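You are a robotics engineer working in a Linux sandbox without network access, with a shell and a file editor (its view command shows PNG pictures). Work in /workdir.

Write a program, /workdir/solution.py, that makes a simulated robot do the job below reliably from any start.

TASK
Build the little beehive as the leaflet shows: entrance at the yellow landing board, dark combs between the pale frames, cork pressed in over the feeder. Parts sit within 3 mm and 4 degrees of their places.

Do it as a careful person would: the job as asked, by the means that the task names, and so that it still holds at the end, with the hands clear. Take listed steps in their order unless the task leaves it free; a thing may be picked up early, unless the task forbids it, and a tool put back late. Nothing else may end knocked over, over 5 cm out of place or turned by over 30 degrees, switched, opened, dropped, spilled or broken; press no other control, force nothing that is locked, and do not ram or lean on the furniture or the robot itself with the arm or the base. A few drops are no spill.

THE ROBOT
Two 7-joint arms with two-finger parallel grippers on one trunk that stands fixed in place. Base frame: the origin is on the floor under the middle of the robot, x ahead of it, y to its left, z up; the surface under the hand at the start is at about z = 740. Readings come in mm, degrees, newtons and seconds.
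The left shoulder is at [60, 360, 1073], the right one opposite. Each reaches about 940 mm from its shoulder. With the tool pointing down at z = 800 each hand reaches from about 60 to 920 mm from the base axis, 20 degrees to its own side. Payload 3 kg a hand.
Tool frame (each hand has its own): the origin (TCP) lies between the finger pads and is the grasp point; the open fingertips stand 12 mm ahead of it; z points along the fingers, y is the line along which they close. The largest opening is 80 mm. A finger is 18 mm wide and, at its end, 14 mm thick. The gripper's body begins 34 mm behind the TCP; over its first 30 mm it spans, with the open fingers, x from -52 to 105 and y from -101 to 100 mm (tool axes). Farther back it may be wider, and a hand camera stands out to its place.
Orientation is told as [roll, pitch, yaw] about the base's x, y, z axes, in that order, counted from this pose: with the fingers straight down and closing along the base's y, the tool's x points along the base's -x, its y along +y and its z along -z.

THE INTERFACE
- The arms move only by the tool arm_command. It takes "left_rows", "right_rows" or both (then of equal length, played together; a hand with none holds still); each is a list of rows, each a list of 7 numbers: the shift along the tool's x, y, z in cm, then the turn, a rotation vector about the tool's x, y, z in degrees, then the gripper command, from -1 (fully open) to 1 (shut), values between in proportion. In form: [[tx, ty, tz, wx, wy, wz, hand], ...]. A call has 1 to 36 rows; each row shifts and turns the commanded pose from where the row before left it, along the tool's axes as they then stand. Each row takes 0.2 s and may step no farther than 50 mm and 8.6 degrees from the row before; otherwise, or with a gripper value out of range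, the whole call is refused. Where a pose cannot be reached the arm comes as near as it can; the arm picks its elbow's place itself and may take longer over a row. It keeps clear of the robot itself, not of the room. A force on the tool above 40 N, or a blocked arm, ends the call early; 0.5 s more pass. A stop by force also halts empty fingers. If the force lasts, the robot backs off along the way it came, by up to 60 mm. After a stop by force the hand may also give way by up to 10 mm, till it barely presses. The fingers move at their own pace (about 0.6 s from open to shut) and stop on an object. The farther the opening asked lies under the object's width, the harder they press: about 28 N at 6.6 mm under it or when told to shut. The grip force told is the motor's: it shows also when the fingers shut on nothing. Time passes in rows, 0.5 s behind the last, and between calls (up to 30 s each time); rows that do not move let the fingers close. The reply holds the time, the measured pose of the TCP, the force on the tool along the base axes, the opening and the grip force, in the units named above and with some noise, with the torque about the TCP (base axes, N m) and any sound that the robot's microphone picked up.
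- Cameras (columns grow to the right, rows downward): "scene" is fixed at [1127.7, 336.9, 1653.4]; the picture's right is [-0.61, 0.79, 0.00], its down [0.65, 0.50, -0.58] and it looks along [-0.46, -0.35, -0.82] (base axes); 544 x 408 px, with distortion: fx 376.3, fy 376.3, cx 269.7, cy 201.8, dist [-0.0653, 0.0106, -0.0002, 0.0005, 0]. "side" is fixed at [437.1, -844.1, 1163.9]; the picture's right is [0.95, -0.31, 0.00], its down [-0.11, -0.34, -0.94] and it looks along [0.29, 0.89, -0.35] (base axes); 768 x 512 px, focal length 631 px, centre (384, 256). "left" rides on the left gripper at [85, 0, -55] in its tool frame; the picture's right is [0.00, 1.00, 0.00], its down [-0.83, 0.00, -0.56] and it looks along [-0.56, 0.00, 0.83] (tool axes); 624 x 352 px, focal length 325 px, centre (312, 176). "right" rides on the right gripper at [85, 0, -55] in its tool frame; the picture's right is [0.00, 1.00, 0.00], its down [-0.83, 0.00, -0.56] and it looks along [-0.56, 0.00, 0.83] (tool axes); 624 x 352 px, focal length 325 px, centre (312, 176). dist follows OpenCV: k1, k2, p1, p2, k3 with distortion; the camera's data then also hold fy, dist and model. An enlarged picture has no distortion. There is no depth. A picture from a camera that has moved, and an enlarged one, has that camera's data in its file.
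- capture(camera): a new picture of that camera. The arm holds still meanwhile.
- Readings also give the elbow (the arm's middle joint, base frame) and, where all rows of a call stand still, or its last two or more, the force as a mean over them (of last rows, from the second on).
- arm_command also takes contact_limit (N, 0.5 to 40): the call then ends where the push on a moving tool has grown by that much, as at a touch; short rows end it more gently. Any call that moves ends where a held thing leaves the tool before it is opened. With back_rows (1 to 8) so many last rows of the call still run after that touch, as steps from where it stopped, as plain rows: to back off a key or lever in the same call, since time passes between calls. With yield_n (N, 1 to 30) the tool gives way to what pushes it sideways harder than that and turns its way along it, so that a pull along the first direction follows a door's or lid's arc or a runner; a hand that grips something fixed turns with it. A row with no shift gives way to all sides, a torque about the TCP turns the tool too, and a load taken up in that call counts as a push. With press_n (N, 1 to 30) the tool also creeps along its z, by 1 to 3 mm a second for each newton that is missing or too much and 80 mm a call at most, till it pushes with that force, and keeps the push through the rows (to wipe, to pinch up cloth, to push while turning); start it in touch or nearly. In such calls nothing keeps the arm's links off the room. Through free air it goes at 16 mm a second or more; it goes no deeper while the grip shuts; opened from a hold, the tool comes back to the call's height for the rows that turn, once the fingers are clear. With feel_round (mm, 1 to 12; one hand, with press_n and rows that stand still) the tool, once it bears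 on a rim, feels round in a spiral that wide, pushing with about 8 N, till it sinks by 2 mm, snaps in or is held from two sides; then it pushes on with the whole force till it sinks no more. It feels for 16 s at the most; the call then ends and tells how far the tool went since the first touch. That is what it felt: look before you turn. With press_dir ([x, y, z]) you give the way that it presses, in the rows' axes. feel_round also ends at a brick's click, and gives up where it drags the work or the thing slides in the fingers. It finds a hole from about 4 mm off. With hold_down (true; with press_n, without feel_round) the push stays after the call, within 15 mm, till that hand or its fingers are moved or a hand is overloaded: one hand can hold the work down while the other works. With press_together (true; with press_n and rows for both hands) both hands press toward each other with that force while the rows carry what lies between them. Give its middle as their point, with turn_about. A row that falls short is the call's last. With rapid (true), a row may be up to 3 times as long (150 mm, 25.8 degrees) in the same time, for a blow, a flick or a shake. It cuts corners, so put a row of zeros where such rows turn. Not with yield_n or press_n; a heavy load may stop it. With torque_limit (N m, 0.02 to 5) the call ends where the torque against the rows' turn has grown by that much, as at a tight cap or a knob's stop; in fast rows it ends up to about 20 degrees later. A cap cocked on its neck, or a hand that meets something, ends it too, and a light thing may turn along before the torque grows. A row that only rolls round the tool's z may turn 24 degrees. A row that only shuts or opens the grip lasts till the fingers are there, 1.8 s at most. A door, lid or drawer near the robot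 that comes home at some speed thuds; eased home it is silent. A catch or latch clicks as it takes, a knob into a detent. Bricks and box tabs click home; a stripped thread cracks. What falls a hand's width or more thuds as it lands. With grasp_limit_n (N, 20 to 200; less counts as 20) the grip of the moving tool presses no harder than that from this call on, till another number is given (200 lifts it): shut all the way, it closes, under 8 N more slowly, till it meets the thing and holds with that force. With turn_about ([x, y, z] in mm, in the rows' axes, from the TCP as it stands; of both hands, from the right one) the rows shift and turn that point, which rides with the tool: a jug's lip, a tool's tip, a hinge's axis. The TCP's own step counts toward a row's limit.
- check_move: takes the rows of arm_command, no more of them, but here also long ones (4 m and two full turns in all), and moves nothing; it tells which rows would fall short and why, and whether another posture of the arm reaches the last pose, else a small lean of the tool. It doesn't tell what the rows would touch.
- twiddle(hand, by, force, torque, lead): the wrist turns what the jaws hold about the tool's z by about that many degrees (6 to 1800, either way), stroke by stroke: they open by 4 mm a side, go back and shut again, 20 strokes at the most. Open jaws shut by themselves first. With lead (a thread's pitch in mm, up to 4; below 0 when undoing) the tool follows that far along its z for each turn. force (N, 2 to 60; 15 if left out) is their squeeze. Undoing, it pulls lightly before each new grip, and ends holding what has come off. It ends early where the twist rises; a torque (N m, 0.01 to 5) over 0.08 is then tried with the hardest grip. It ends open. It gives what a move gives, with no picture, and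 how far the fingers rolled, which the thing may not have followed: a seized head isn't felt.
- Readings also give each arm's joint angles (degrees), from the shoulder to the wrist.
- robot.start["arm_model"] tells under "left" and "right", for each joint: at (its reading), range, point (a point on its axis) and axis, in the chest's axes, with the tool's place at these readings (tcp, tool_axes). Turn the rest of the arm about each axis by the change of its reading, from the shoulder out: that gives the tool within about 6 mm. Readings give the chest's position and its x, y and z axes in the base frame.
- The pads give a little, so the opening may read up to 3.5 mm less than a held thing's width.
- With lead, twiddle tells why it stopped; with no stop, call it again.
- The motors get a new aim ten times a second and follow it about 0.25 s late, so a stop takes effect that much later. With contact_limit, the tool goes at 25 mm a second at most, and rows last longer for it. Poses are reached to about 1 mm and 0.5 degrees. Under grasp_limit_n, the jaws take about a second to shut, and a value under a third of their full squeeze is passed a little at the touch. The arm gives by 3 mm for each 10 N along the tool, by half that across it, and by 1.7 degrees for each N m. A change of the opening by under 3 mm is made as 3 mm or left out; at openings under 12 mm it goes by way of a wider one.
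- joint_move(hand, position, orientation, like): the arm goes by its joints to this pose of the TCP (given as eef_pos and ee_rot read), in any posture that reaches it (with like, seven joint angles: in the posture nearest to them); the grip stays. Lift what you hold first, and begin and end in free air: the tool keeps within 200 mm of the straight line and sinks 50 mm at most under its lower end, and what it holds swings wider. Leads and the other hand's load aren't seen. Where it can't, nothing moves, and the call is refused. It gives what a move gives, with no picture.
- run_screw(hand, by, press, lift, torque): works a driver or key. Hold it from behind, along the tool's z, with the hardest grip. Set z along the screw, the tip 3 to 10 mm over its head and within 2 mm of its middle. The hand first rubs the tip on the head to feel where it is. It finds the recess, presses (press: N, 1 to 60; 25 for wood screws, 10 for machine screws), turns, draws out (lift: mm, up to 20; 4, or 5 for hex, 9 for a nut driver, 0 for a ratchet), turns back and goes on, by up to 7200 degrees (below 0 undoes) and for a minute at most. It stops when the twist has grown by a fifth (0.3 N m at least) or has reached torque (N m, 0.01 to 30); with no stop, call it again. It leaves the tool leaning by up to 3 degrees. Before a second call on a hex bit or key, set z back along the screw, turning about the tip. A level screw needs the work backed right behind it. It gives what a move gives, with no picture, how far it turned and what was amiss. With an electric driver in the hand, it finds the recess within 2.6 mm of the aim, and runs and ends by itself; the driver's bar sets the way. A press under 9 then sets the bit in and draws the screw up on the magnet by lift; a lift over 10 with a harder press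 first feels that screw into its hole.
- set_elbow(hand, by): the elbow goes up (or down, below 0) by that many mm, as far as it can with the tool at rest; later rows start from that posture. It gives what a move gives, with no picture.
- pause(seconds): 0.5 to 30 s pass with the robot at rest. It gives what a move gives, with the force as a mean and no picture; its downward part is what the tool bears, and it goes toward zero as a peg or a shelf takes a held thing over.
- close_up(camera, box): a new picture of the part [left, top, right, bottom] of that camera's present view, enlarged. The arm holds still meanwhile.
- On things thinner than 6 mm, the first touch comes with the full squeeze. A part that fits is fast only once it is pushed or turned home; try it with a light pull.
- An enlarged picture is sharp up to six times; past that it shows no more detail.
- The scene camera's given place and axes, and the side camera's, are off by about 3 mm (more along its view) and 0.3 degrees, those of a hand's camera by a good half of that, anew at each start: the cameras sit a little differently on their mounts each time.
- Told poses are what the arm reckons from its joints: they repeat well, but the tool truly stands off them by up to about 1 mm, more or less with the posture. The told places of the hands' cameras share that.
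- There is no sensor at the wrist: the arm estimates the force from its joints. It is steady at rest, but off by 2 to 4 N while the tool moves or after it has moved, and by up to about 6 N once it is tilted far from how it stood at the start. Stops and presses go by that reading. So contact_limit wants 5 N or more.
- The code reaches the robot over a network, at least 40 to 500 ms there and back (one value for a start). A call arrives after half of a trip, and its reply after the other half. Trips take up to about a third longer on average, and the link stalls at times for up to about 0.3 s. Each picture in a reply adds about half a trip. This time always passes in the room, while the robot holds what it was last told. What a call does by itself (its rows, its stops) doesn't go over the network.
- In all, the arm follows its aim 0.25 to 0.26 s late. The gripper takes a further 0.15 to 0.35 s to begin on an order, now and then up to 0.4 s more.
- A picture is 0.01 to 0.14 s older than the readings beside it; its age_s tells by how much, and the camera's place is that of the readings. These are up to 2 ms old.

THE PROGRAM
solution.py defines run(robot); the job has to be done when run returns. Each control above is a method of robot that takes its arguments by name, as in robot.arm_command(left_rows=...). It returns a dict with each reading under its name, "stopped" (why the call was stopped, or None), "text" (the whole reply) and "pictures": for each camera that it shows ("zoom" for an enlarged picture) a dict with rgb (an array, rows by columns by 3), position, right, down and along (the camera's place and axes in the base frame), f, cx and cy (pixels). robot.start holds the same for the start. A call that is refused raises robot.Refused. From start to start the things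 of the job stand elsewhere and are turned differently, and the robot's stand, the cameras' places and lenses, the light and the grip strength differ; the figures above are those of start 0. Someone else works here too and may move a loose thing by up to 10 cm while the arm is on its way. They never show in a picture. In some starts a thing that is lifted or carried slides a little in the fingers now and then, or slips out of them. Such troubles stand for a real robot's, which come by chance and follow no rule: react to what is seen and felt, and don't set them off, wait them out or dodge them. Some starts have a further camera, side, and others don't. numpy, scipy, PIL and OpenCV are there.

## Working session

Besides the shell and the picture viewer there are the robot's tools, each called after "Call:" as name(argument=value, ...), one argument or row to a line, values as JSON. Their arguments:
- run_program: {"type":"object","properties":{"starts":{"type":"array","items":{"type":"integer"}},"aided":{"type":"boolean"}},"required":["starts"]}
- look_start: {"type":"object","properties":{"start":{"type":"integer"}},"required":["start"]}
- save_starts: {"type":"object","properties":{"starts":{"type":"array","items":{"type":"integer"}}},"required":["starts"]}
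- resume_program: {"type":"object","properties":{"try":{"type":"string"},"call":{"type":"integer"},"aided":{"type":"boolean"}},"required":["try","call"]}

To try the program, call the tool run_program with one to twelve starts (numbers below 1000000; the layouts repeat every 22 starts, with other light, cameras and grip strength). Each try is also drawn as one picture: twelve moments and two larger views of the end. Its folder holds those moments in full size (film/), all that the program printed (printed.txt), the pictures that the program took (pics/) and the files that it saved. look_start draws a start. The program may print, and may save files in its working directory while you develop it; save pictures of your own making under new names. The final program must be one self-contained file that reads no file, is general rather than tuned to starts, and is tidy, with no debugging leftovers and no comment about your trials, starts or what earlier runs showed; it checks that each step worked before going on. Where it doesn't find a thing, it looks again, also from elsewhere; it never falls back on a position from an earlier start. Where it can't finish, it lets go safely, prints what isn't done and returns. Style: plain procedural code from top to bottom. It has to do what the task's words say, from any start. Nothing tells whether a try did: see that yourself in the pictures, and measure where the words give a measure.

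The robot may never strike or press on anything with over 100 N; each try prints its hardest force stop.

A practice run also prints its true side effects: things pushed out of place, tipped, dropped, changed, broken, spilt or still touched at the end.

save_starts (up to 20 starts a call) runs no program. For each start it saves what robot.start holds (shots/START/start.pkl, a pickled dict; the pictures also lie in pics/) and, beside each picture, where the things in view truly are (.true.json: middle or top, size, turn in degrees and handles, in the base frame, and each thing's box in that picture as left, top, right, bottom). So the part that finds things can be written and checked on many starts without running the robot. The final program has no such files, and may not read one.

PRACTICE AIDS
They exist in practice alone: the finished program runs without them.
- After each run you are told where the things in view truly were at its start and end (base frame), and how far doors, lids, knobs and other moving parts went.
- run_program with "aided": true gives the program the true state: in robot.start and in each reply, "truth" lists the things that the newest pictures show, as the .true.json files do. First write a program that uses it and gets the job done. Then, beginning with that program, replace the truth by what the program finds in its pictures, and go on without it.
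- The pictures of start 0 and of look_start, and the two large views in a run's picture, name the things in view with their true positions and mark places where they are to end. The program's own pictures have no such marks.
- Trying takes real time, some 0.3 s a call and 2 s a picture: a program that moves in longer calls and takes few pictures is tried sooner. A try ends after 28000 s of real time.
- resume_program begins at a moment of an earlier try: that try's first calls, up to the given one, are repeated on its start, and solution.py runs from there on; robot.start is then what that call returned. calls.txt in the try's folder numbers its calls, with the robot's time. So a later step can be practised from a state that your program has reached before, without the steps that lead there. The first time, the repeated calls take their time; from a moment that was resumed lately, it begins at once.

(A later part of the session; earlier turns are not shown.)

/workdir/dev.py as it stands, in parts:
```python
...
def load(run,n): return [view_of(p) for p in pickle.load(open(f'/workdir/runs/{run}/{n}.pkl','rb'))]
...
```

Call:
run_program(
  starts=[2,3,4],
  aided=true,
)

```text
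start 2: the program ran to its end; ended at 679 s after 386 calls; force stops 0; side effects: none; picture: runs/017_start2/film.png
truly, at the start (base frame, mm): hive floor middle [870.0, 30.0, 802.0], turned -109.0 degrees; long wall middle [748.0, 299.0, 802.0], turned 73.0 degrees; long wall middle [797.0, 284.0, 802.0], turned 73.0 degrees; entrance wall middle [652.0, 328.0, 802.0], turned -107.0 degrees; vent wall middle [701.0, 313.0, 802.0], turned -107.0 degrees; foundation frame middle [632.0, -448.0, 794.0], turned -4.0 degrees; comb frame middle [642.0, -299.0, 794.0], turned -4.0 degrees; comb frame middle [646.0, -249.0, 794.0], turned -4.0 degrees; foundation frame middle [636.0, -399.0, 794.0], turned -4.0 degrees; frame feeder middle [639.0, -349.0, 794.0], turned -4.0 degrees; inner cover middle [656.0, -32.0, 757.0], turned -90.0 degrees; hive roof middle [838.0, -296.0, 780.0], turned -100.0 degrees; cork middle [607.0, 173.0, 752.0], turned -84.0 degrees; slotted stand middle [639.0, -349.0, 754.0], turned -4.0 degrees; slotted stand middle [726.0, 305.0, 754.0], turned -107.0 degrees
truly, at the end (base frame, mm): hive floor middle [666.0, 7.0, 802.0], turned -100.0 degrees; long wall middle [601.0, -1.0, 812.0], turned -100.0 degrees; long wall middle [725.0, -23.0, 812.0], turned 80.0 degrees; entrance wall middle [680.0, 83.0, 812.0], turned -10.0 degrees; vent wall middle [646.0, -106.0, 812.0], turned -10.0 degrees; foundation frame middle [657.0, -43.0, 812.0], turned -10.0 degrees; comb frame middle [668.0, 19.0, 812.0], turned -10.0 degrees; comb frame middle [663.0, -11.0, 812.0], turned -10.0 degrees; foundation frame middle [674.0, 52.0, 812.0], turned -10.0 degrees; frame feeder middle [651.0, -75.0, 812.0], turned -10.0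 degrees; inner cover middle [663.0, -10.0, 876.0], turned -100.0 degrees; hive roof middle [663.0, -11.0, 893.0], turned -100.0 degrees; cork middle [652.0, -73.0, 874.0], turned -41.0 degrees; slotted stand middle [639.0, -349.0, 754.0], turned -4.0 degrees
 -0.2] F [ 0.4 -1.  -0.6] w 32.2 
  #368 t649.6 r n1 [ 837.1 -296.5  817.3    0.2    0.    80.1] err [ 0.2  0.2  0.6 -0.2  0.  -0.2] F [-0.4  1.1 -0.2] w 15.7 
  #369 t651.0 r n4 [ 837.  -296.3  844.8    0.3    0.    80.1] err [ 0.   0.4  1.1 -0.3  0.  -0.2] F [ 0.5  0.1 -3.4] w 15.7 
  #370 t653.2 r n8 [ 837.6 -296.5  979.5    0.3    0.    80.1] err [ 0.1 -0.2  0.5 -0.3  0.  -0.2] F [ 0.7  0.7 -4.2] w 15.7 
  #371 t656.6 r n14 [662.5  -9.7 984.    0.2   0.   80.1] err [-0.3 -0.3 -0.  -0.2 -0.  -0.1] F [ 0.2  0.9 -3.3] w 15.7 
#373 hive left [663.6 -10.3 739.6   0.    0.  -99.9] 0.93
#373 measure roof [-0.2  -0.04 -2.86  0.03  0.01  0.09] 0.84 each [0.99 0.92 0.   0.95] [ 662.6  -10.3  739.8    0.    -0.  -100. ] [-0.13  0.09 -0.32 -0.01 -0.01 -0.  ] [-0.17  0.18 -0.77  0.01 -0.06 -0.01]
  #374 t658.7 r n2 [662.3 -10.4 960.8  -0.2   0.1  80. ] err [-0.   0.3  0.8  0.2  0.1 -0.1] F [-0.7 -0.4 -2.5] w 15.7 
#376 hive left [663.8 -10.5 739.7   0.    0.  -99.9] 0.93
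#376 measure roof [ 0.11  0.   -2.74  0.05 -0.02  0.12] 0.80 each [0.98 0.88 0.   0.94] [ 662.5  -10.4  739.8   -0.     0.  -100. ] [-0.11  0.09 -0.33  0.    0.    0.01] [-0.28  0.04 -0.97  0.01 -0.07  0.01]
  #377 t661.0 r n3 [662.9 -10.  954.3  -0.2   0.1  80. ] err [-0.4 -0.2  0.2  0.3  0.1 -0.1] F [ 1.2  0.5 -2.4] w 15.7 
  #378 t662.2 r n3 [662.8 -10.  954.3  -0.2   0.1  80. ] err [-0.6 -0.6  0.4  0.3  0.1 -0.1] F [ 1.1  0.7 -2.5] w 15.7 
  #379 t666.0 r n16 [662.7  -9.9 933.4   0.    0.   79.7] err [-0.7 -0.5 -0.7  0.1  0.   0.2] F [-0.2 -1.4  0.7] w 15.7 
#379 down [-0.45  0.08 -0.14  0.05 -0.02 -0.18]
  #380 t667.0 r n1 [662.6  -9.9 932.3   0.    0.   79.7] err [-0.7 -0.4  0.4  0.1  0.   0.2] F [ 0.3 -1.2  0.3] w 27.7 
  #381 t668.2 r n3 [662.7 -10.3 962.6   0.    0.   79.7] err [-0.3 -0.5  0.1  0.1  0.   0.2] F [ 0.9  0.4 -0.5] w 27.7 
  #382 t669.4 r n3 [ 662.3  -10.2 1009.4   -0.    -0.1   79.7] err [-0.3 -0.1  0.6  0.1 -0.1  0.2] F [0.6 0.4 1.1] w 27.7 
#384 hive left [ 663.6  -10.4  739.7    0.     0.  -100. ] 0.90
#384 measure roof [-0.44  0.05 -0.26 -0.03 -0.05 -0.18] 0.79 each [0.97 0.94 0.   0.91] [ 662.2  -10.5  739.8    0.     0.  -100. ] [-0.11  0.04 -0.35 -0.   -0.01 -0.01] [-0.14  0.07 -1.13  0.01 -0.09 -0.06]
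#384 seat roof 0.99
  #385 t674.4 l n17 [ 469.8  520.4 1129.2    0.1   -0.1    0.1] err [ 0.2  0.4  0.8 -0.1 -0.1 -0.1] F [-0.5  1.5  0.4] w 79.8 
  #386 t679.0 r n20 [ 469.8 -520.1 1128.8    0.2   -0.1    0.2] err [ 0.2 -0.1  1.2 -0.2 -0.1 -0.2] F [0.7 0.3 1.5] w 27.7

start 3: the program ran to its end; ended at 680 s after 381 calls; force stops 0; side effects: hive roof is still touched; picture: runs/017_start3/film.png
truly, at the start (base frame, mm): hive floor middle [878.0, 11.0, 802.0], turned -95.0 degrees; long wall middle [720.0, 320.0, 802.0], turned 102.0 degrees; long wall middle [771.0, 331.0, 802.0], turned 102.0 degrees; entrance wall middle [622.0, 300.0, 802.0], turned -78.0 degrees; vent wall middle [673.0, 310.0, 802.0], turned -78.0 degrees; foundation frame middle [612.0, -369.0, 794.0], turned -1.0 degrees; comb frame middle [614.0, -219.0, 794.0], turned -1.0 degrees; comb frame middle [614.0, -169.0, 794.0], turned -1.0 degrees; foundation frame middle [613.0, -319.0, 794.0], turned -1.0 degrees; frame feeder middle [613.0, -269.0, 794.0], turned -1.0 degrees; inner cover middle [673.0, 21.0, 757.0], turned -87.0 degrees; hive roof middle [832.0, -304.0, 780.0], turned -109.0 degrees; cork middle [608.0, 184.0, 752.0], turned -84.0 degrees; slotted stand middle [698.0, 316.0, 754.0], turned -78.0 degrees; slotted stand middle [613.0, -269.0, 754.0], turned -1.0 degrees
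truly, at the end (base frame, mm): hive floor middle [690.0, 25.0, 802.0], turned -99.0 degrees; long wall middle [624.0, 15.0, 812.0], turned -99.0 degrees; long wall middle [748.0, -4.0, 812.0], turned 81.0 degrees; entrance wall middle [702.0, 101.0, 812.0], turned -9.0 degrees; vent wall middle [671.0, -89.0, 812.0], turned -9.0 degrees; foundation frame middle [681.0, -25.0, 812.0], turned -9.0 degrees; comb frame middle [691.0, 37.0, 812.0], turned -9.0 degrees; comb frame middle [687.0, 5.0, 812.0], turned -9.0 degrees; foundation frame middle [696.0, 69.0, 812.0], turned -9.0 degrees; frame feeder middle [676.0, -57.0, 812.0], turned -9.0 degrees; inner cover middle [685.0, 7.0, 876.0], turned -99.0 degrees; hive roof middle [473.0, -521.0, 1092.0], turned 180.0 degrees; cork middle [675.0, -56.0, 873.0], turned -70.0 degrees
   0.  -0. ] F [ 0.3  1.1 -2.8] w 15.9 
  #366 t657.6 r n4 [ 692.8  -10.6 1000.    -0.1    0.    81.1] err [ 18.4 -11.5 -16.1   0.1   0.    0.5] F [-0.2  0.5 -3.5] w 15.9 
Setback: the right arm did not get where it was sent
  #367 t658.6 r n2 [ 692.9  -10.7 1000.    -0.1    0.    81.1] err [ 0.1 -0.1  0.  -0.   0.   0. ] F [-0.3  0.4 -3.4] w 15.9 
  #368 t659.6 r n4 [ 693.    -9.8 1000.3   -0.1    0.    81.1] err [ 17.5 -11.6 -16.4   0.1   0.    0.5] F [-0.6  0.9 -3. ] w 15.9 
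Setback: the right arm did not get where it was sent
  #369 t660.7 r n2 [ 692.9  -10.1 1000.5   -0.1    0.    81.1] err [ 0.3  0.1 -0.2 -0.   0.   0. ] F [-0.6  1.  -3.2] w 15.9 
  #370 t661.7 r n4 [ 691.9   -9.2 1000.5   -0.1    0.    81.1] err [ 17.1 -10.4 -16.6   0.1   0.    0.5] F [-0.5  0.4 -2.9] w 15.9 
Setback: the right arm did not get where it was sent
  #371 t662.7 r n2 [ 692.    -9.3 1000.4   -0.1    0.    81.1] err [ 0.1 -0.1  0.1 -0.   0.   0. ] F [-0.5  0.4 -2.9] w 15.9 
  #372 t663.8 r n4 [691.4  -8.1 999.9  -0.1  -0.1  81. ] err [ 16.1  -9.8 -16.    0.1  -0.1   0.6] F [ 0.3  0.6 -2.3] w 15.9 
Setback: the right arm did not get where it was sent
  #373 t664.8 r n2 [691.3  -7.8 999.8  -0.1   0.   81. ] err [-0.3  0.1  0.1  0.   0.1 -0. ] F [-0.2  0.  -2.5] w 15.9 
  #374 t665.9 r n4 [ 690.7   -7.9 1000.    -0.1    0.    81. ] err [ 16.   -9.1 -16.1   0.1   0.    0.6] F [-0.5  0.4 -2.5] w 15.9 
Setback: the right arm did not get where it was sent
  #375 t666.9 r n2 [ 690.6   -7.7 1000.    -0.1    0.    81. ] err [-0.2  0.1 -0.   0.   0.  -0. ] F [-0.4  0.4 -2.5] w 15.9 
  #376 t667.9 r n4 [ 690.6   -6.8 1000.3   -0.1   -0.5   81. ] err [ 14.9  -8.8 -16.4   0.1  -0.5   0.6] F [ 0.5  2.  -2.6] w 15.9 
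Setback: the right arm did not get where it was sent
  #377 t668.9 r n2 [ 690.5   -6.8 1000.3   -0.1   -0.5   81. ] err [ 0.   0.1 -0.  -0.  -0.  -0. ] F [ 0.5  1.8 -2.7] w 15.9 
  #378 t670.0 r n4 [ 689.6   -7.  1000.4   -0.1   -0.5   81. ] err [ 15.3  -7.8 -16.5   0.1  -0.5   0.6] F [-0.1  0.3 -2.9] w 15.9 
Setback: the right arm did not get where it was sent
  #379 t671.0 r n2 [ 689.6   -7.  1000.3   -0.1   -0.5   81. ] err [ 0.   0.   0.1 -0.  -0.  -0. ] F [ 0.   0.3 -2.9] w 15.9 
Stopped: the roof gave too many setbacks
  #380 t675.0 l n17 [ 470.7  520.  1129.9   -0.1    0.1   -0.3] err [-0.7  0.   0.1  0.1  0.1  0.3] F [-0.3  0.5  1.1] w 79.6 
  #381 t679.6 r n20 [ 468.9 -518.7 1130.7   -0.1   -0.2    0.1] err [ 1.1  1.3 -0.7  0.1 -0.2 -0.1] F [-0.3  1.4 -1.8] w 15.9

start 4: the program ran to its end; ended at 734 s after 425 calls; force stops 0; side effects: none; picture: runs/017_start4/film.png
truly, at the start (base frame, mm): hive floor middle [856.0, 38.0, 802.0], turned -78.0 degrees; long wall middle [808.0, 306.0, 802.0], turned 96.0 degrees; long wall middle [860.0, 312.0, 802.0], turned 96.0 degrees; entrance wall middle [709.0, 296.0, 802.0], turned -84.0 degrees; vent wall middle [760.0, 301.0, 802.0], turned -84.0 degrees; foundation frame middle [624.0, -359.0, 794.0], turned 2.0 degrees; comb frame middle [617.0, -209.0, 794.0], turned 2.0 degrees; comb frame middle [615.0, -159.0, 794.0], turned 2.0 degrees; foundation frame middle [622.0, -309.0, 794.0], turned 2.0 degrees; frame feeder middle [619.0, -259.0, 794.0], turned 2.0 degrees; inner cover middle [638.0, 12.0, 757.0], turned -96.0 degrees; hive roof middle [853.0, -288.0, 780.0], turned -96.0 degrees; cork middle [632.0, 223.0, 752.0], turned -94.0 degrees; slotted stand middle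 [619.0, -259.0, 754.0], turned 2.0 degrees; slotted stand middle [786.0, 304.0, 754.0], turned -84.0 degrees
truly, at the end (base frame, mm): hive floor middle [670.0, 36.0, 802.0], turned -100.0 degrees; long wall middle [605.0, 29.0, 812.0], turned -100.0 degrees; long wall middle [728.0, 7.0, 812.0], turned 80.0 degrees; entrance wall middle [683.0, 113.0, 812.0], turned -10.0 degrees; vent wall middle [649.0, -77.0, 812.0], turned -10.0 degrees; foundation frame middle [660.0, -14.0, 812.0], turned -10.0 degrees; comb frame middle [672.0, 49.0, 812.0], turned -10.0 degrees; comb frame middle [666.0, 17.0, 812.0], turned -10.0 degrees; foundation frame middle [677.0, 81.0, 812.0], turned 170.0 degrees; frame feeder middle [656.0, -45.0, 812.0], turned -10.0 degrees; inner cover middle [667.0, 18.0, 876.0], turned -101.0 degrees; hive roof middle [666.0, 18.0, 893.0], turned -100.0 degrees; cork middle [655.0, -44.0, 874.0], turned -78.0 degrees
   0.     0.   -96.3]
  #407 t702.9 r n8 [ 853.6 -288.5  818.     0.2   -0.1   84. ] err [ 0.5 -0.8 -0.1 -0.2 -0.1 -0.2] F [-1.6  1.8  0. ] w 31.6 
  #408 t704.1 r n1 [ 853.6 -288.5  818.     0.1   -0.1   84. ] err [ 0.5 -0.8 -0.1 -0.1 -0.1 -0.2] F [-1.6  1.6  0. ] w 15.8 
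  #409 t705.5 r n4 [ 853.8 -287.7  845.8    0.1   -0.1   84. ] err [-0.3 -0.9  0.1 -0.1 -0.1 -0.2] F [-1.8  1.7 -4. ] w 15.8 
  #410 t707.9 r n8 [ 847.2 -288.9  979.7    0.1    0.    84. ] err [ 0.4 -0.4  0.3 -0.1  0.  -0.2] F [-0.6 -0.3 -5.3] w 15.8 
  #411 t711.7 r n15 [665.9  18.9 982.7  -0.2  -0.1  79.7] err [-0.  -0.1  1.2  0.2 -0.1  0.2] F [-0.8  0.9 -2.6] w 15.8 
#413 hive left [ 666.1   18.   739.9    0.     0.  -100.3] 0.92
#413 measure roof [-0.11 -0.06  0.28  0.06 -0.25 -0.08] 0.91 each [1.   0.88 0.   0.93] [ 666.5   18.5  739.9    0.    -0.  -100.2] [-0.04  0.04 -0.15  0.01  0.   -0.  ] [0.14 0.32 0.15 0.03 0.04 0.03]
  #414 t713.9 r n2 [666.6  17.5 958.2   0.2  -0.4  79.8] err [ 0.5 -0.1  0.4 -0.1 -0.2  0. ] F [-0.7 -0.4 -4.1] w 15.8 
#416 hive left [ 666.1   18.2  739.9    0.     0.  -100.3] 0.94
#416 measure roof [-0.91  0.08 -0.18  0.07 -0.15 -0.1 ] 0.84 each [0.99 0.87 0.   0.93] [ 665.8   18.6  739.9    0.     0.  -100.2] [ 0.16  0.07 -0.25  0.    0.02  0.01] [ 0.08  0.08  0.24  0.07  0.02 -0.06]
  #417 t716.4 r n3 [665.9  17.3 952.3   0.2  -0.4  79.8] err [ 0.2 -0.3 -0.3 -0.1 -0.2  0.1] F [ 0.4  0.9 -2.9] w 15.8 
  #418 t720.1 r n16 [665.5  17.8 931.    0.1  -0.1  79.8] err [-0.2  0.1 -1.  -0.   0.1  0.1] F [-0.7 -0.1 -0.4] w 15.8 
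#418 down [-0.17 -0.21 -0.05 -0.04 -0.05 -0.06]
  #419 t721.4 r n1 [665.5  17.8 929.6   0.1  -0.1  79.8] err [-0.2  0.1  0.4 -0.   0.1  0.1] F [0.  0.8 0.1] w 27.9 
  #420 t722.5 r n3 [665.7  17.9 959.7   0.1  -0.1  79.8] err [-0.4 -0.   0.3 -0.   0.1  0.1] F [-0.7  2.4 -3.1] w 27.9 
  #421 t723.7 r n3 [ 665.3   17.6 1010.6    0.1   -0.1   79.8] err [-0.   0.3 -0.6 -0.   0.1  0.1] F [-0.5  1.9 -1.8] w 27.9 
#423 hive left [ 666.2   18.   739.9    0.     0.  -100.3] 0.91
#423 measure roof [ 0.11 -0.2  -0.44 -0.05 -0.13 -0.06] 0.90 each [0.96 0.94 0.   0.9 ] [ 665.9   18.5  739.9    0.     0.  -100.3] [-0.    0.04 -0.35 -0.   -0.01  0.  ] [ 0.11 -0.09 -0.08  0.04  0.02 -0.07]
#423 seat roof 0.84
  #424 t728.9 l n17 [ 469.9  520.6 1129.5    0.    -0.1   -0.2] err [ 0.1  0.6  0.5  0.  -0.1  0.2] F [ 1.2 -1.   2. ] w 79.7 
  #425 t733.5 r n20 [ 470.5 -520.3 1129.5    0.     0.1    0.2] err [-0.5 -0.3  0.5  0.   0.1 -0.2] F [0.8 0.4 0.1] w 27.9
```

```bash
cd /workdir && cut -c1-200 runs/017_start3/printed.txt | grep -E "#3(4[5-9]|5[0-9]|6[0-6]) "; for s in 2 3 4; do echo == $s; grep -E "measure|entered|down|seat|Setback|left the|locate" runs/017_start$s/printed.txt | sed -e 's/  */ /g' | cut -c1-125 | head -130 | grep -v "measure.*zzzz" > /tmp/o$s.txt; done; cat /tmp/o4.txt
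```

```text
  #345 t617.2 l n1 [675.1 -56.1 916.5   0.3  -0.1 -45.2] err [-0.  -0.1 -1.2  0.  -0.1 -0. ] F [ 0.5  0.2 -0.5] w 0.0 
  #346 t618.4 l n3 [675.1 -56.  904.2   0.3  -0.1 -45.2] err [ 0.7  0.1 -0.6 -0.3 -0.1  0.2] F [0.3 0.8 1.3] w 0.0 
  #347 t621.4 l n12 [675.8 -57.  898.8  -0.    0.1 -45.2] err [-0.5 -0.2 -4.2 -0.   0.1  0.2] F [-1.3  1.4  6.4] w 0.0 
#347 press [ 0.23 -0.44 27.71] [-1.3  1.4  6.4]
  #348 t623.2 l n6 [675.8 -56.9 898.6   0.   -0.1 -45.2] err [-0.4 -0.1 -7.   0.  -0.1  0.2] F [-0.6  0.7 10.9] w 0.0 
#348 press [ 0.23 -0.34 27.51] [-0.6  0.7 10.9]
  #349 t625.1 l n6 [676.2 -57.3 898.5   0.   -0.1 -45.2] err [-1.  -0.1 -9.9  0.  -0.1  0.2] F [-2.   1.7 15.4] w 0.0 
#349 press [ 0.63 -0.74 27.41] [-2.   1.7 15.4]
  #350 t626.7 l n5 [675.9 -57.2 897.6   0.   -0.1 -45.2] err [ -0.7  -0.2 -11.    0.   -0.1   0.2] F [-3.6  2.2 17. ] w 0.0  heard: snap
#350 press [ 0.33 -0.64 26.51] [-3.6  2.2 17. ]
  #351 t628.5 l n6 [675.3 -56.3 928.4   0.    0.2 -45.2] err [ 0.4 -0.  -0.8 -0.   0.2  0.2] F [-0.6  0.7 -0.1] w 0.0 
  #352 t630.1 l n1 [675.3 -56.3 928.3  -0.1   0.2 -45.2] err [ 0.4 -0.  -0.7  0.1  0.2  0.2] F [-0.6  0.5  0. ] w 59.5 
  #353 t632.9 l n11 [630.8 -12.4 982.7   0.1 -29.8 -45.1] err [-0.3 -0.4 -1.1 -0.1  0.2  0.1] F [ 1.7 -0.1 -1.4] w 59.5 
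#354 seat cork [63.71 -0.16  1.23  0.05 -0.36 99.24] 0.97
  #355 t637.6 l n19 [ 476.9  257.2 1157.3   -0.1  -32.9  -49.7] err [ 0.3  0.6 -0.3 -0.1  0.1 -0.3] F [ 0.6  0.  -2.9] w 79.6 
  #356 t642.2 r n16 [ 827.5 -301.7  980.1   -0.1    0.1   71.2] err [ 0.3  0.4 -0.1  0.1  0.1 -0.1] F [0.7 0.6 0.5] w 32.4 
#357 confirm roof [ 830.4 -304.9  740.     0.    -0.  -108.1] 0.74 0.93 [ 828.  -301.5  740.     0.     0.  -108.9]
  #358 t644.5 r n7 [ 830.6 -305.5  868.    -0.     0.2   71.6] err [ 0.5 -0.4 -0.  -0.   0.2  0.3] F [0.2 1.4 0.7] w 32.4 
#359 confirm roof [ 830.7 -306.3  740.     0.    -0.  -107.9] 0.61 0.89 [ 830.4 -304.9  740.     0.     0.  -108.1]
  #360 t647.6 r n8 [ 830.7 -306.4  818.1    0.     0.2   72.1] err [ 0.1 -0.  -0.1  0.   0.2 -0. ] F [1.9 0.9 0. ] w 32.4 
  #361 t648.9 r n1 [ 830.7 -306.5  818.2    0.     0.2   72. ] err [ 0.2 -0.1 -0.2 -0.   0.2  0.1] F [2.6 0.8 0.4] w 15.9 
  #362 t650.3 r n4 [ 830.7 -306.6  845.3    0.     0.2   72.1] err [ 0.3 -0.1  0.7  0.   0.2 -0. ] F [ 0.   1.3 -2.9] w 15.9 
  #363 t652.5 r n8 [ 830.6 -306.3  980.2    0.     0.2   72.2] err [ 0.1  0.1 -0.2  0.   0.2 -0.1] F [ 0.1  0.  -3.3] w 15.9 
  #364 t655.6 r n15 [693.8 -11.2 999.6  -0.1   0.   81. ] err [ 18.8 -12.6 -15.7   0.1   0.    0.6] F [-0.2  1.1 -2.7] w 15.9 
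  #365 t656.6 r n2 [ 693.9  -11.7 1000.    -0.1    0.    81. ] err [ 0.5 -0.2 -0.4  0.   0.  -0. ] F [ 0.3  1.1 -2.8] w 15.9 
  #366 t657.6 r n4 [ 692.8  -10.6 1000.    -0.1    0.    81.1] err [ 18.4 -11.5 -16.1   0.1   0.    0.5] F [-0.2  0.5 -3.5] w 15.9 
== 2
== 3
== 4
Setback: the long wall 1 slipped out of the fingers
#80 measure long wall 1 [ 0.03 0.06 -1.34 -0.02 0.02 0.12] 0.74 each [0.71 0.82 0.92 0.88] [666.5 19.7 739.9 0. 0. -99.8] [-0
#83 measure long wall 1 [ 0.32 0.02 -1.19 -0.02 0.08 0.3 ] 0.64 each [0.46 0.92 0.93 0.9 ] [666.4 19.7 740. 0. 0. -99.8] [-0.
#90 measure long wall 1 [ 0.44 0.14 -1.46 0.01 -0.62 0.22] 0.85 each [0.84 0.87 0.95 0.91] [664.3 19. 740. -0. -0. -99.6] [-0
#90 entered [-1.75 2.19 91.53 0.11 -0.62 -0.52]
#91 down [-0.97 2.23 0.13 0.11 -0.72 -0.42]
#96 measure long wall 1 [-0.92 -0.16 -0.25 0.86 -0.2 -0.13] 0.92 each [0.9 0.99 0.88 0.9 ] [665.9 18.7 739.8 -0. -0. -99.8] [
#96 seat long wall 1 1.12
#109 measure long wall 2 [ 0.33 -0.04 -0.54 -0.02 -0.19 -0.27] 0.78 each [0.9 0.73 0.88 0.9 ] [665.4 19. 739.9 0. 0. -99.8] [
#112 measure long wall 2 [-0.16 0.08 -0.61 -0.02 -0.23 -0.21] 0.77 each [0.89 0.72 0.92 0.91] [665.5 18.9 740. 0. -0. -99.8] 
#117 measure long wall 2 [ 0.28 0.1 -0.72 -0.02 -0.24 -0.13] 0.79 each [0.89 0.74 0.95 0.91] [665.5 19. 740. 0. 0. -99.7] [ 0
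#117 entered [ 0.06 0.27 91.23 -0.21 0.16 -0.16]
#118 down [-0.12 -0.52 0.32 -0.01 0.16 -0.17]
#123 measure long wall 2 [ 0.01 -0.76 -0.05 -0.78 0.07 -0.09] 0.90 each [0.93 0.89 0.88 0.92] [665.4 18.5 740. -0. -0. -99.8]
#123 seat long wall 2 0.95
#149 measure entrance wall [ 4.22 0.1 0.28 -0. -0.48 0.05] 0.85 each [0.99 0.79 0.86 0.84] [665.8 18.1 740. 0. -0. -99.7] [-0
#152 measure entrance wall [ 4.32 0.18 0.12 0. -0.13 -0.07] 0.79 each [0.94 0.65 0.88 0.84] [666. 18.4 740.1 0. -0. -99.8] [-
#157 measure entrance wall [ 4.55 0.21 0.28 -0. -0.36 -0.06] 0.82 each [0.98 0.7 0.87 0.86] [ 666.9 19. 740. 0. -0. -100. ] [
#157 entered [-0.43 -0.26 91.4 0.13 -0.35 0.17]
#158 down [-0.79 -0.1 0.5 -0.07 -0.45 0.28]
#163 measure entrance wall [ 0.2 0.67 0.06 0.54 -0.14 -0.03] 0.93 each [0.94 0.93 0.83 0.9 ] [666.8 18.9 740. 0. -0. -99.9] [
#163 seat entrance wall 0.74
#176 measure vent wall [ 1.59 -0.19 0.68 0.01 0.29 -0.11] 0.81 each [0.96 0.7 0.87 0.87] [ 666.5 18.7 739.7 0. -0. -100. ] [-
#179 measure vent wall [ 1.05 -0.08 1.21 0.01 0.25 -0.09] 0.90 each [0.99 0.84 0.81 0.91] [ 666.8 18.7 739.8 0. -0. -100. ] [
#185 measure vent wall [ 0.97 -0.23 1.01 0.04 0.23 -0.08] 0.86 each [0.99 0.78 0.91 0.92] [ 666.2 19.2 739.8 0. -0. -100.2] [
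#185 entered [-0.82 -0.15 90.92 0.03 -0.08 0.17]
#186 down [-0.21 0.14 1.22 0.03 0.02 0.17]
#191 measure vent wall [ 0.05 0.4 0.13 -0.84 0.14 -0.07] 0.95 each [0.94 0.99 0.85 0.86] [ 666.1 18.9 739.7 0. -0. -100.1] [ 
#191 seat vent wall 0.59
#203 measure feeder [-0.23 -0.05 0.68 0.02 -0.25 0.11] 0.79 each [0.87 0.73 0.93 0.85] [ 666. 19.2 740. 0. -0. -100.2] [-0.03
#206 measure feeder [ 0.17 0.06 0.68 0.04 -0.27 0.07] 0.81 each [0.87 0.81 0.94 0.84] [ 665.8 19.5 739.9 0. -0. -100.2] [ 0.1
#209 measure feeder [-0.08 -0.06 0.88 0.02 -0.4 -0. ] 0.82 each [0.93 0.71 0.98 0.91] [ 666. 19. 739.9 0. -0. -100.2] [-0.04 
#214 measure feeder [ 0.24 -0.09 0.89 0.02 -0.51 0.12] 0.85 each [0.93 0.72 0.98 0.93] [ 665.9 18.9 739.9 -0. -0. -100.2] [-0
#214 entered [ 0.85 -0.95 9.52 0.3 -0.1 0.32]
#219 measure feeder [-0.24 -0.17 1.46 0.32 -0.11 0.1 ] 0.91 each [0.92 0.9 0.89 0.91] [ 665.5 18.2 739.9 0. -0. -100.2] [ 0.0
#219 seat feeder 1.67
 #226 t418.3 r n4 [ 614.7 -159.2 870. -0.2 0.1 2.3] err [ 0.1 -0.2 -0. 0.2 0.1 0.2] F [-0.9 0.8 -1.9] w 0.0 stopped in row 4 
Setback: the comb 1 slipped out of the fingers
#240 measure comb 1 [ 0.64 -0.14 1.05 0.05 0.24 -0.06] 0.80 each [0.84 0.75 0.92 0.88] [ 665.4 18.1 739.9 -0. -0. -100.2] [-0
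#243 measure comb 1 [ 0.44 -0.09 1.15 0.04 0.21 -0.03] 0.81 each [0.85 0.76 0.91 0.89] [ 665.7 18. 740. 0. -0. -100.2] [-0.12
#246 measure comb 1 [ 0.29 -0.16 0.81 0.01 0.31 0.01] 0.87 each [1. 0.75 0.94 0.94] [ 665.8 18.2 740. 0. -0. -100.3] [-0.29 0
#251 measure comb 1 [0.13 0.08 0.99 0.01 0.32 0.05] 0.89 each [0.99 0.78 0.92 0.92] [ 665.9 18.2 740. 0. 0. -100.2] [ 0.09 0.
#251 entered [ 0.53 0.14 9.91 -0.18 -0.08 0.09]
#256 measure comb 1 [ 0.07 0.1 0.72 0.15 -0.25 -0.07] 0.89 each [1. 0.84 0.89 0.92] [ 665.7 18.3 739.9 0. -0. -100.2] [ 0.04 
#256 seat comb 1 1.01
 #263 t472.6 r n4 [ 616.8 -208.8 870.1 -0.2 0.1 2.7] err [ 0. 0.2 -0.1 0.2 0.1 -0.2] F [-0.5 1.2 -3.1] w 0.0 stopped in row 4
Setback: the comb 2 slipped out of the fingers
#277 measure comb 2 [-0.26 -0.05 0.49 0.05 0.22 -0. ] 0.80 each [0.85 0.77 0.89 0.9 ] [ 665.8 18. 740. -0. -0. -100.2] [-0.05
#280 measure comb 2 [ 0.09 -0.16 -0.09 0.05 0.23 -0.13] 0.84 each [0.89 0.81 0.91 0.92] [ 665.7 18.1 739.9 -0. -0. -100.2] [-
#283 measure comb 2 [ 0.19 -0.09 0.28 0.01 0.1 -0.03] 0.90 each [0.96 0.86 0.96 0.93] [ 665.7 18.1 740. 0. 0. -100.2] [-0.16 
#290 measure comb 2 [-0.47 -0.12 0.22 0. 0.52 -0.01] 0.91 each [1. 0.8 0.97 0.93] [ 665.8 18.1 739.9 0. 0. -100.2] [-0.22 0.1
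#290 entered [-0.08 0.38 10.15 -0.1 0.81 0.44]
#295 measure comb 2 [-0.39 0.35 0.68 0.21 -0.22 -0.48] 0.88 each [0.99 0.81 0.92 0.92] [ 665.7 18. 740. 0. -0. -100.2] [ 0.08
#295 seat comb 2 1.06
#306 measure pale frame 1 [ 0.74 -0.11 1.36 0.08 0.3 0.04] 0.89 each [0.96 0.85 0.92 0.86] [ 665.8 17.9 739.9 0. -0. -100.2] 
#309 measure pale frame 1 [0.67 0.02 1.15 0.08 0.25 0.19] 0.84 each [0.96 0.73 0.94 0.89] [ 665.8 18. 739.9 0. -0. -100.2] [ 
#312 measure pale frame 1 [ 0.25 -0.03 0.99 0.01 0.45 -0. ] 0.91 each [0.97 0.86 0.99 0.93] [ 665.8 18. 740. -0. -0. -100.3] 
#316 measure pale frame 1 [ 0.6 -0.13 1.14 0. 0.47 -0.02] 0.88 each [1. 0.74 0.96 0.94] [ 665.6 17.9 740. 0. -0. -100.2] [-0.
#316 entered [ 0.59 -0.04 11.22 -0.2 0.27 -0.27]
#321 measure pale frame 1 [-0.04 0.09 0.79 0.09 -0.15 0.32] 0.76 each [0.79 0.73 0.9 0.93] [ 665.7 17.9 739.8 0. -0. -100.2] 
#321 seat pale frame 1 1.06
#332 measure pale frame 2 [ 0.57 -0.24 -6.24 0.01 0.04 -0.01] 0.87 each [0.97 0.8 0.89 0.91] [ 666. 18. 740.1 -0. -0. -100.2]
#335 measure pale frame 2 [ 0.69 -0.28 -5.88 0.02 0.03 0.03] 0.85 each [0.93 0.77 0.88 0.92] [ 665.8 18. 740.1 -0. -0. -100.2
#338 measure pale frame 2 [ 0.4 -0.34 -6.36 0.01 0.26 0.08] 0.88 each [0.96 0.83 0.92 0.94] [ 666.2 18.1 740.1 0. -0. -100.2]
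#342 measure pale frame 2 [ 0.57 -0.33 -6.25 0. 0.56 0.05] 0.87 each [0.94 0.83 0.9 0.93] [ 666. 18.3 740.1 -0. -0. -100.2] [
#342 entered [ 0.26 -0.06 9.86 -0.11 0.66 0.25]
#347 measure pale frame 2 [ 0.02 -0.16 0.99 0.1 -0.11 0.16] 0.88 each [0.9 0.85 0.87 0.94] [ 666. 18.4 740. 0. -0. -100.2] [-
#347 seat pale frame 2 1.11
#359 measure cover [-0.43 -1.05 1.15 0.05 0.1 -0.26] 0.84 each [0.69 0.91 0. 0.93] [ 665.6 18.8 740. 0. -0. -100.1] [-0.04 -0
#362 measure cover [-0.05 -1.31 0.88 -0.06 0.05 -0.23] 0.87 each [0.75 0.89 0. 0.91] [ 665.4 18.6 739.9 0. -0. -100.1] [ 0.01
#365 down [-0.58 0.39 0.26 0.04 0.05 -0.31]
#370 measure cover [-0.32 0.25 0.57 0.03 -0.04 -0.28] 0.91 each [0.94 0.92 0. 0.92] [ 666.2 18.3 739.9 0. -0. -100.1] [-0. -0
#370 seat cover 1.13
#381 measure cork [-0.22 -0.82 -0.25 0.43 2.15 0.02] 0.84 each [0.88 0. 0. 0.93] [ 665.5 18.4 739.9 0. -0. -100.1] [ 0.01 0.0
#385 measure cork [-0.92 -0.62 -0.07 0.34 2.1 -0.02] 0.96 each [0.96 0. 0. 0.92] [ 665.8 18.8 739.9 0. -0. -100.1] [-0.02 -0.
#401 seat cork [ 63.51 0.01 2.12 -0. -0.33 100.43] 0.82
#413 measure roof [-0.11 -0.06 0.28 0.06 -0.25 -0.08] 0.91 each [1. 0.88 0. 0.93] [ 666.5 18.5 739.9 0. -0. -100.2] [-0.04 0.
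#416 measure roof [-0.91 0.08 -0.18 0.07 -0.15 -0.1 ] 0.84 each [0.99 0.87 0. 0.93] [ 665.8 18.6 739.9 0. 0. -100.2] [ 0.16 0
#418 down [-0.17 -0.21 -0.05 -0.04 -0.05 -0.06]
#423 measure roof [ 0.11 -0.2 -0.44 -0.05 -0.13 -0.06] 0.90 each [0.96 0.94 0. 0.9 ] [ 665.9 18.5 739.9 0. 0. -100.3] [-0. 0.
#423 seat roof 0.84
```

View /workdir/runs/017_start3/film.png

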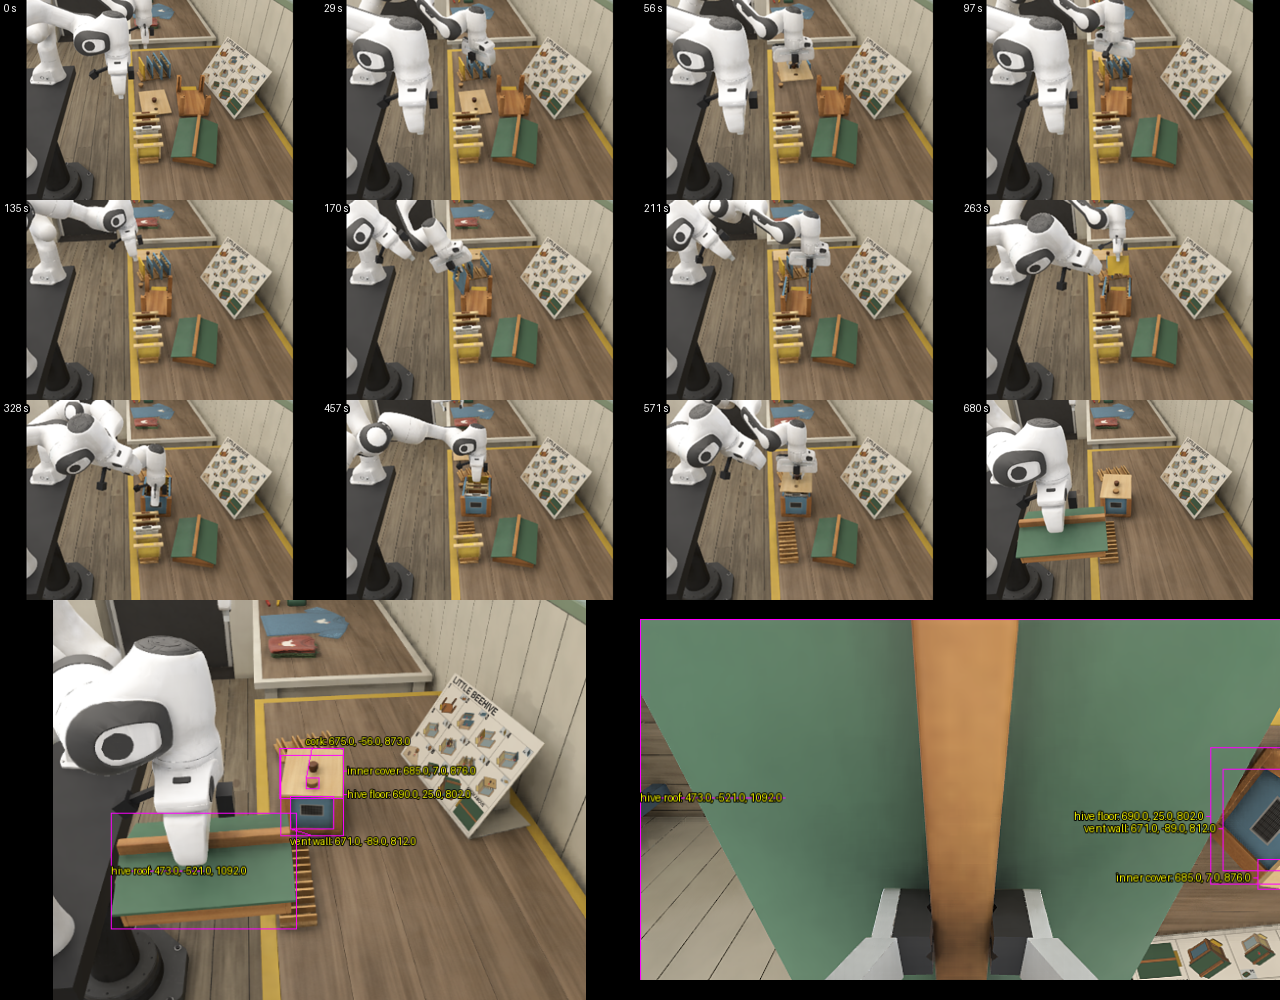

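```bash
cd /workdir && python3 - <<'E'
import pickle
s,log=pickle.load(open('runs/017_start3/replies.pkl','rb'))
print(log[363][1]['text']); print(log[363][1].keys())
E
python3 replay.py 017_start4 125 83,112 | tail -2; sed -e 's/  */ /g' runs/017_start4/printed.txt | grep -E "#(5[2-9]|6[0-9]|7[0-9]|12[4-9]|13[0-9]|14[0-7]) " | cut -c1-170
```

```text
time: 655.6
left_eef_pos: [477.1, 257.1, 1157.3]
left_ee_rot: [-0.1, -32.9, -49.7]
left_contact_force: [1.5, 0.8, -2.0]
left_wrist_torque: [-0.11, 0.12, -0.1]
left_gripper_width: 79.6
left_grip_force: 0.0
left_joint angles: [-18.8, -39.3, 22.1, 146.8, 47.6, 56.0, -71.3]
left_elbow: [-63.1, 285.0, 1365.8]
right_eef_pos: [693.8, -11.2, 999.6]
right_ee_rot: [-0.1, 0.0, 81.0]
right_contact_force: [-0.2, 1.1, -2.7]
right_wrist_torque: [-0.19, -0.12, -0.03]
right_gripper_width: 15.9
right_grip_force: 29.1
right_joint angles: [163.7, -73.2, -91.7, 73.6, -73.5, 93.1, -23.5]
right_elbow: [374.1, -366.0, 1161.9]
right hand out of reach, approached as far as the arm can: row 12 (row 12: joint 1 at its end (1 is at the shoulder); short by 13.0 mm and 0.0 degrees)
right joints allow a turn about the tool's z of: [140.0, -180.0]
chest position: [0.2, 0.1, 1072.9]
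chest axes: [[1.0, 0.0, -0.0002], [0.0, 1.0, -0.0001], [0.0002, 0.0001, 1.0]]
dict_keys(['stopped', 'text', 'time', 'left_eef_pos', 'left_ee_rot', 'left_contact_force', 'left_wrist_torque', 'left_gripper_width', 'left_grip_force', 'left_joint angles', 'left_elbow', 'right_eef_pos', 'right_ee_rot', 'right_contact_force', 'right_wrist_torque', 'right_gripper_width', 'right_grip_force', 'right_joint angles', 'right_elbow', 'right hand out of reach, approached as far as the arm can', "right joints allow a turn about the tool's z of", 'chest position', 'chest axes', 'truth', 'pictures'])
  #124 t255.0 r n11 [ 499.7 -268.9 1145.2    0.2  -35.    60. ] err [ 0.4 -0.2  0.6 -0.2  0.   0. ] F [-1.7  3.2  0.4] w 80.0 
  #125 t258.3 l n13 [707.4 294.6 979.9  -0.3   0.1 -83.8] err [-0.2  0.1  0.1  0.1  0.1  0. ] F [-0.7 -2.6  0.5] w 24.8 
 #53 t129.8 r n17 [ 631.5 -66.1 1049.1 0. -11. 70. ] err [ 0.4 0.5 0.1 -0. 0. 0. ] F [-0.1 0.7 -0.6] w 80.0 
 #55 t135.4 r n24 [ 654.9 64.5 1022. -0.1 3. -60. ] err [ 0.6 -0.2 0.3 0.1 0. -0. ] F [-1.6 1. -0.2] w 80.0 
 #57 t139.3 r n16 [ 558.8 38.9 1048.9 -0.1 -11.1 -0. ] err [ 0.3 0.4 0.3 0.1 -0.1 0. ] F [0.5 0.9 0.1] w 80.0 
#58 confirm floor [666.1 20. 739.9 0. -0. -99.9] 0.82 0.97 [ 666.8 19.8 740. 0. 0. -100. ]
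#58 calibrate right floor [666.5 19.9 739.9 0. 0. -99.9] [-0.67 0.33 -0.39 -0.02 0.09 0.04] [0.87 0.86 0.91 0.82]
 #59 t143.5 r n13 [ 365.5 -120.3 1146.1 0.1 -35. 24.8] err [ 0.1 0.1 -0.3 0. -0. 0.2] F [-0.3 0.8 -0.6] w 80.0 
 #60 t148.3 l n19 [806.3 305.3 980.1 -0. -0.1 95.9] err [ 1.4 0.4 -0.1 -0.1 -0.1 0.2] F [ 0.7 -0.6 1.4] w 31.9 
#61 confirm long wall 1 [811.4 306.6 855. -0.2 0. 96. ] 0.94 0.97 [810. 307.1 855. 0. 0. 96.1]
 #62 t150.7 l n7 [807.7 306.5 884.7 -0. -0.1 95.9] err [-0.2 0.3 0.3 -0.2 -0.1 0.1] F [ 2.3 -1.9 1.6] w 31.9 
#63 confirm long wall 1 [811.4 307. 855. 0.5 0. 96. ] 0.91 0.78 [811.4 306.6 855. 0. 0. 96. ]
 #64 t153.8 l n8 [807.7 306.4 835.5 -0. -0.1 95.9] err [ 0.2 0.1 -0.5 0. -0.1 0.1] F [ 1.9 -0.8 2.9] w 31.9 
 #65 t155.0 l n1 [807.6 306.5 835.6 0.1 0. 95.9] err [ 0.1 0.2 -0.6 -0.1 -0. 0.1] F [ 1.5 -0.8 3.1] w 15.5 
 #66 t156.4 l n4 [807.3 306.7 862.3 -0. -0.1 95.9] err [-0.1 0.4 0.7 0. -0.1 0.1] F [ 1.1 -2.1 -1.4] w 8.1 
 #67 t159.2 l n11 [807.1 306.4 980.3 -0. -0.1 95.9] err [ 0.2 0.7 -0.3 0. -0.1 0.1] F [ 1. -0.8 -0.7] w 8.1 
 #68 t160.2 l n2 [807.2 306.5 980.3 -0. -0.1 95.9] err [ 0.2 0.1 -0.3 0. -0. -0. ] F [ 1.1 -0.8 0. ] w 32.2 heard: thud
#69 confirm long wall 1 [807.3 298.1 855. -0.2 0. 96. ] 0.77 0.99 [810.8 307. 855. 0. 0. 95.9]
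 #70 t161.5 l n2 [804. 297.5 980. -0. -0.1 95.9] err [ 0.3 -0.1 0. -0.2 -0.1 0.1] F [2.5 0.7 1.4] w 32.2 
#71 confirm long wall 1 [807. 297.5 855. 0.4 0. 96. ] 0.80 0.99 [807.3 298.1 855. 0. 0. 96. ]
 #72 t163.9 l n7 [803.6 296.7 885.1 -0. -0.1 95.9] err [ 0.5 -0.1 -0.1 0.4 -0.1 0.1] F [ 1.7 -0.9 1.8] w 32.2 
#73 confirm long wall 1 [807. 297.8 855. 0.4 0. 96. ] 0.78 0.91 [807. 297.5 855. 0. 0. 96. ]
 #74 t167.0 l n8 [803.7 297.5 836.8 0.1 0. 95.9] err [-0. -0.3 -1.8 -0.1 -0. 0.1] F [-0.3 -0.1 5. ] w 32.2 
 #75 t168.2 l n1 [804.3 297.6 836.2 -0.2 0. 95.9] err [-0. -0.9 -1.2 0.2 0. 0.1] F [ 0.6 -2.7 4.9] w 15.5 
 #76 t169.6 l n4 [803.1 297.2 863.1 0.1 0. 95.9] err [ 0.2 0.3 -0.1 -0.1 -0. 0.1] F [ 1.2 -2.1 -1.6] w 15.5 
 #77 t171.6 l n7 [803.3 297.6 980.3 0.1 0. 95.9] err [-0.2 0.1 -0.3 -0.1 -0. 0.1] F [ 2.5 -0.8 -1.8] w 15.5 
 #78 t178.4 l n31 [604.4 30.2 989.4 0.2 0.1 -99.7] err [-0.5 -0.4 0.5 -0.2 0.1 -0.2] F [ 2.4 -0.8 0.1] w 15.5 
 #124 t255.0 r n11 [ 499.7 -268.9 1145.2 0.2 -35. 60. ] err [ 0.4 -0.2 0.6 -0.2 0. 0. ] F [-1.7 3.2 0.4] w 80.0 
 #125 t258.3 l n13 [707.4 294.6 979.9 -0.3 0.1 -83.8] err [-0.2 0.1 0.1 0.1 0.1 0. ] F [-0.7 -2.6 0.5] w 24.8 
#126 confirm entrance wall [707.5 294.9 855. 0. 0. -83.6] 0.53 0.00 [707.4 294.8 855. 0. 0. -83.8]
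#126 find entrance wall [692.2 307. 855. 0.1 -0. -83.7] 0.55
 #127 t260.2 l n4 [693. 307.1 979.5 0.3 -0.2 -83.8] err [ 0.1 0.8 0.5 -0.2 -0.2 0.1] F [ 1.2 -0.9 1.6] w 24.8 
#128 confirm entrance wall [692.5 308.3 855. 0. -0. -84.7] 0.69 0.62 [692.2 307. 855. 0. 0. -83.7]
 #129 t262.5 l n7 [692.9 307.7 887. 0.1 -0.1 -84.9] err [-0.6 0.4 0. -0.1 -0.1 0.2] F [ 1.2 -0.5 1. ] w 24.8 
#130 confirm entrance wall [692.6 308.8 855. 0. 0. -84.6] 0.61 0.42 [692.5 308.3 855. 0. 0. -84.7]
 #131 t264.9 l n7 [692.7 307.7 980.5 0.2 -0.1 -84.9] err [-0.6 0.2 -0.5 -0.2 -0.1 0.2] F [ 2.5 -1.3 -1.3] w 24.8 
#132 confirm entrance wall [692.5 308.5 855. 0. -0. -84.7] 0.70 0.63 [692.5 308.3 855. 0. 0. -84.7]
 #133 t267.3 l n7 [692.6 307.8 887. 0.2 -0.1 -84.9] err [-0.7 0.1 0. -0.2 -0.1 0.2] F [ 0.9 -0.6 2.8] w 24.8 
#134 confirm entrance wall [692.6 308.3 855. -0.1 0. -84.6] 0.68 0.35 [692.5 308.5 855. 0. 0. -84.7]
 #135 t269.6 l n7 [692.4 308.8 980.1 0.1 -0.1 -84.8] err [ 0.3 -0. -0.1 -0.1 -0.1 0.1] F [ 2.1 -0.5 -0.5] w 24.8 
#136 confirm entrance wall [692.3 308.8 855. 0. -0. -84.6] 0.70 0.62 [692.5 308.5 855. 0. 0. -84.7]
 #137 t271.9 l n7 [692.3 308.7 887. 0.1 -0.1 -84.4] err [-0.1 -0. 0. -0.1 -0.1 -0.2] F [ 2.5 -2.6 2.6] w 24.8 
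#138 confirm entrance wall [692.5 308.7 855. -0. -0. -84.6] 0.63 0.41 [692.3 308.8 855. 0. 0. -84.6]
 #139 t274.2 l n7 [692.2 309.1 979.8 0.1 -0.1 -84.4] err [ 0.3 -0.1 0.2 -0.1 -0.1 -0.2] F [ 1.6 -1.8 -0.5] w 24.8 
#140 confirm entrance wall [692.3 308.9 855. -0.1 -0. -84.6] 0.78 0.61 [692.3 308.8 855. 0. 0. -84.6]
 #141 t276.5 l n7 [692.1 308.5 886.1 0. 0. -84.5] err [-0.3 -0.2 0.9 -0.1 0. -0.1] F [ 1.7 -1.2 1.8] w 24.8 
#142 confirm entrance wall [693.3 301.2 855. 0.1 -0. -84.6] 0.68 0.48 [692.3 308.9 855. 0. 0. -84.6]
 #143 t279.7 l n9 [693.6 300.7 836.9 0. 0. -84.5] err [-0.5 0.3 0.1 0. -0. -0.1] F [ 1.9 -0.3 1.1] w 24.8 
 #144 t280.9 l n1 [693.5 300.7 837.4 0. 0. -84.5] err [-0.5 0.2 -0.4 0. -0. -0.1] F [ 2.6 -0.7 1.3] w 9.0 
 #145 t282.3 l n4 [693.2 301.5 864.6 0. 0. -84.4] err [ 0.3 -0.1 0.4 0. -0. -0.2] F [ 0.9 -1.6 -2.4] w 9.0 
 #146 t284.3 l n7 [693.8 301.1 979.5 0. 0. -84.4] err [-0.1 0.5 0.5 0. 0. -0.2] F [ 1.3 -0.3 -0.6] w 9.0 
 #147 t288.1 l n16 [681.9 112.8 991.8 -0. 0.3 -9.7] err [-0.2 -0.3 0.1 -0. 0.3 -0.1] F [ 2.5 -1.1 1.6] w 9.0 
```

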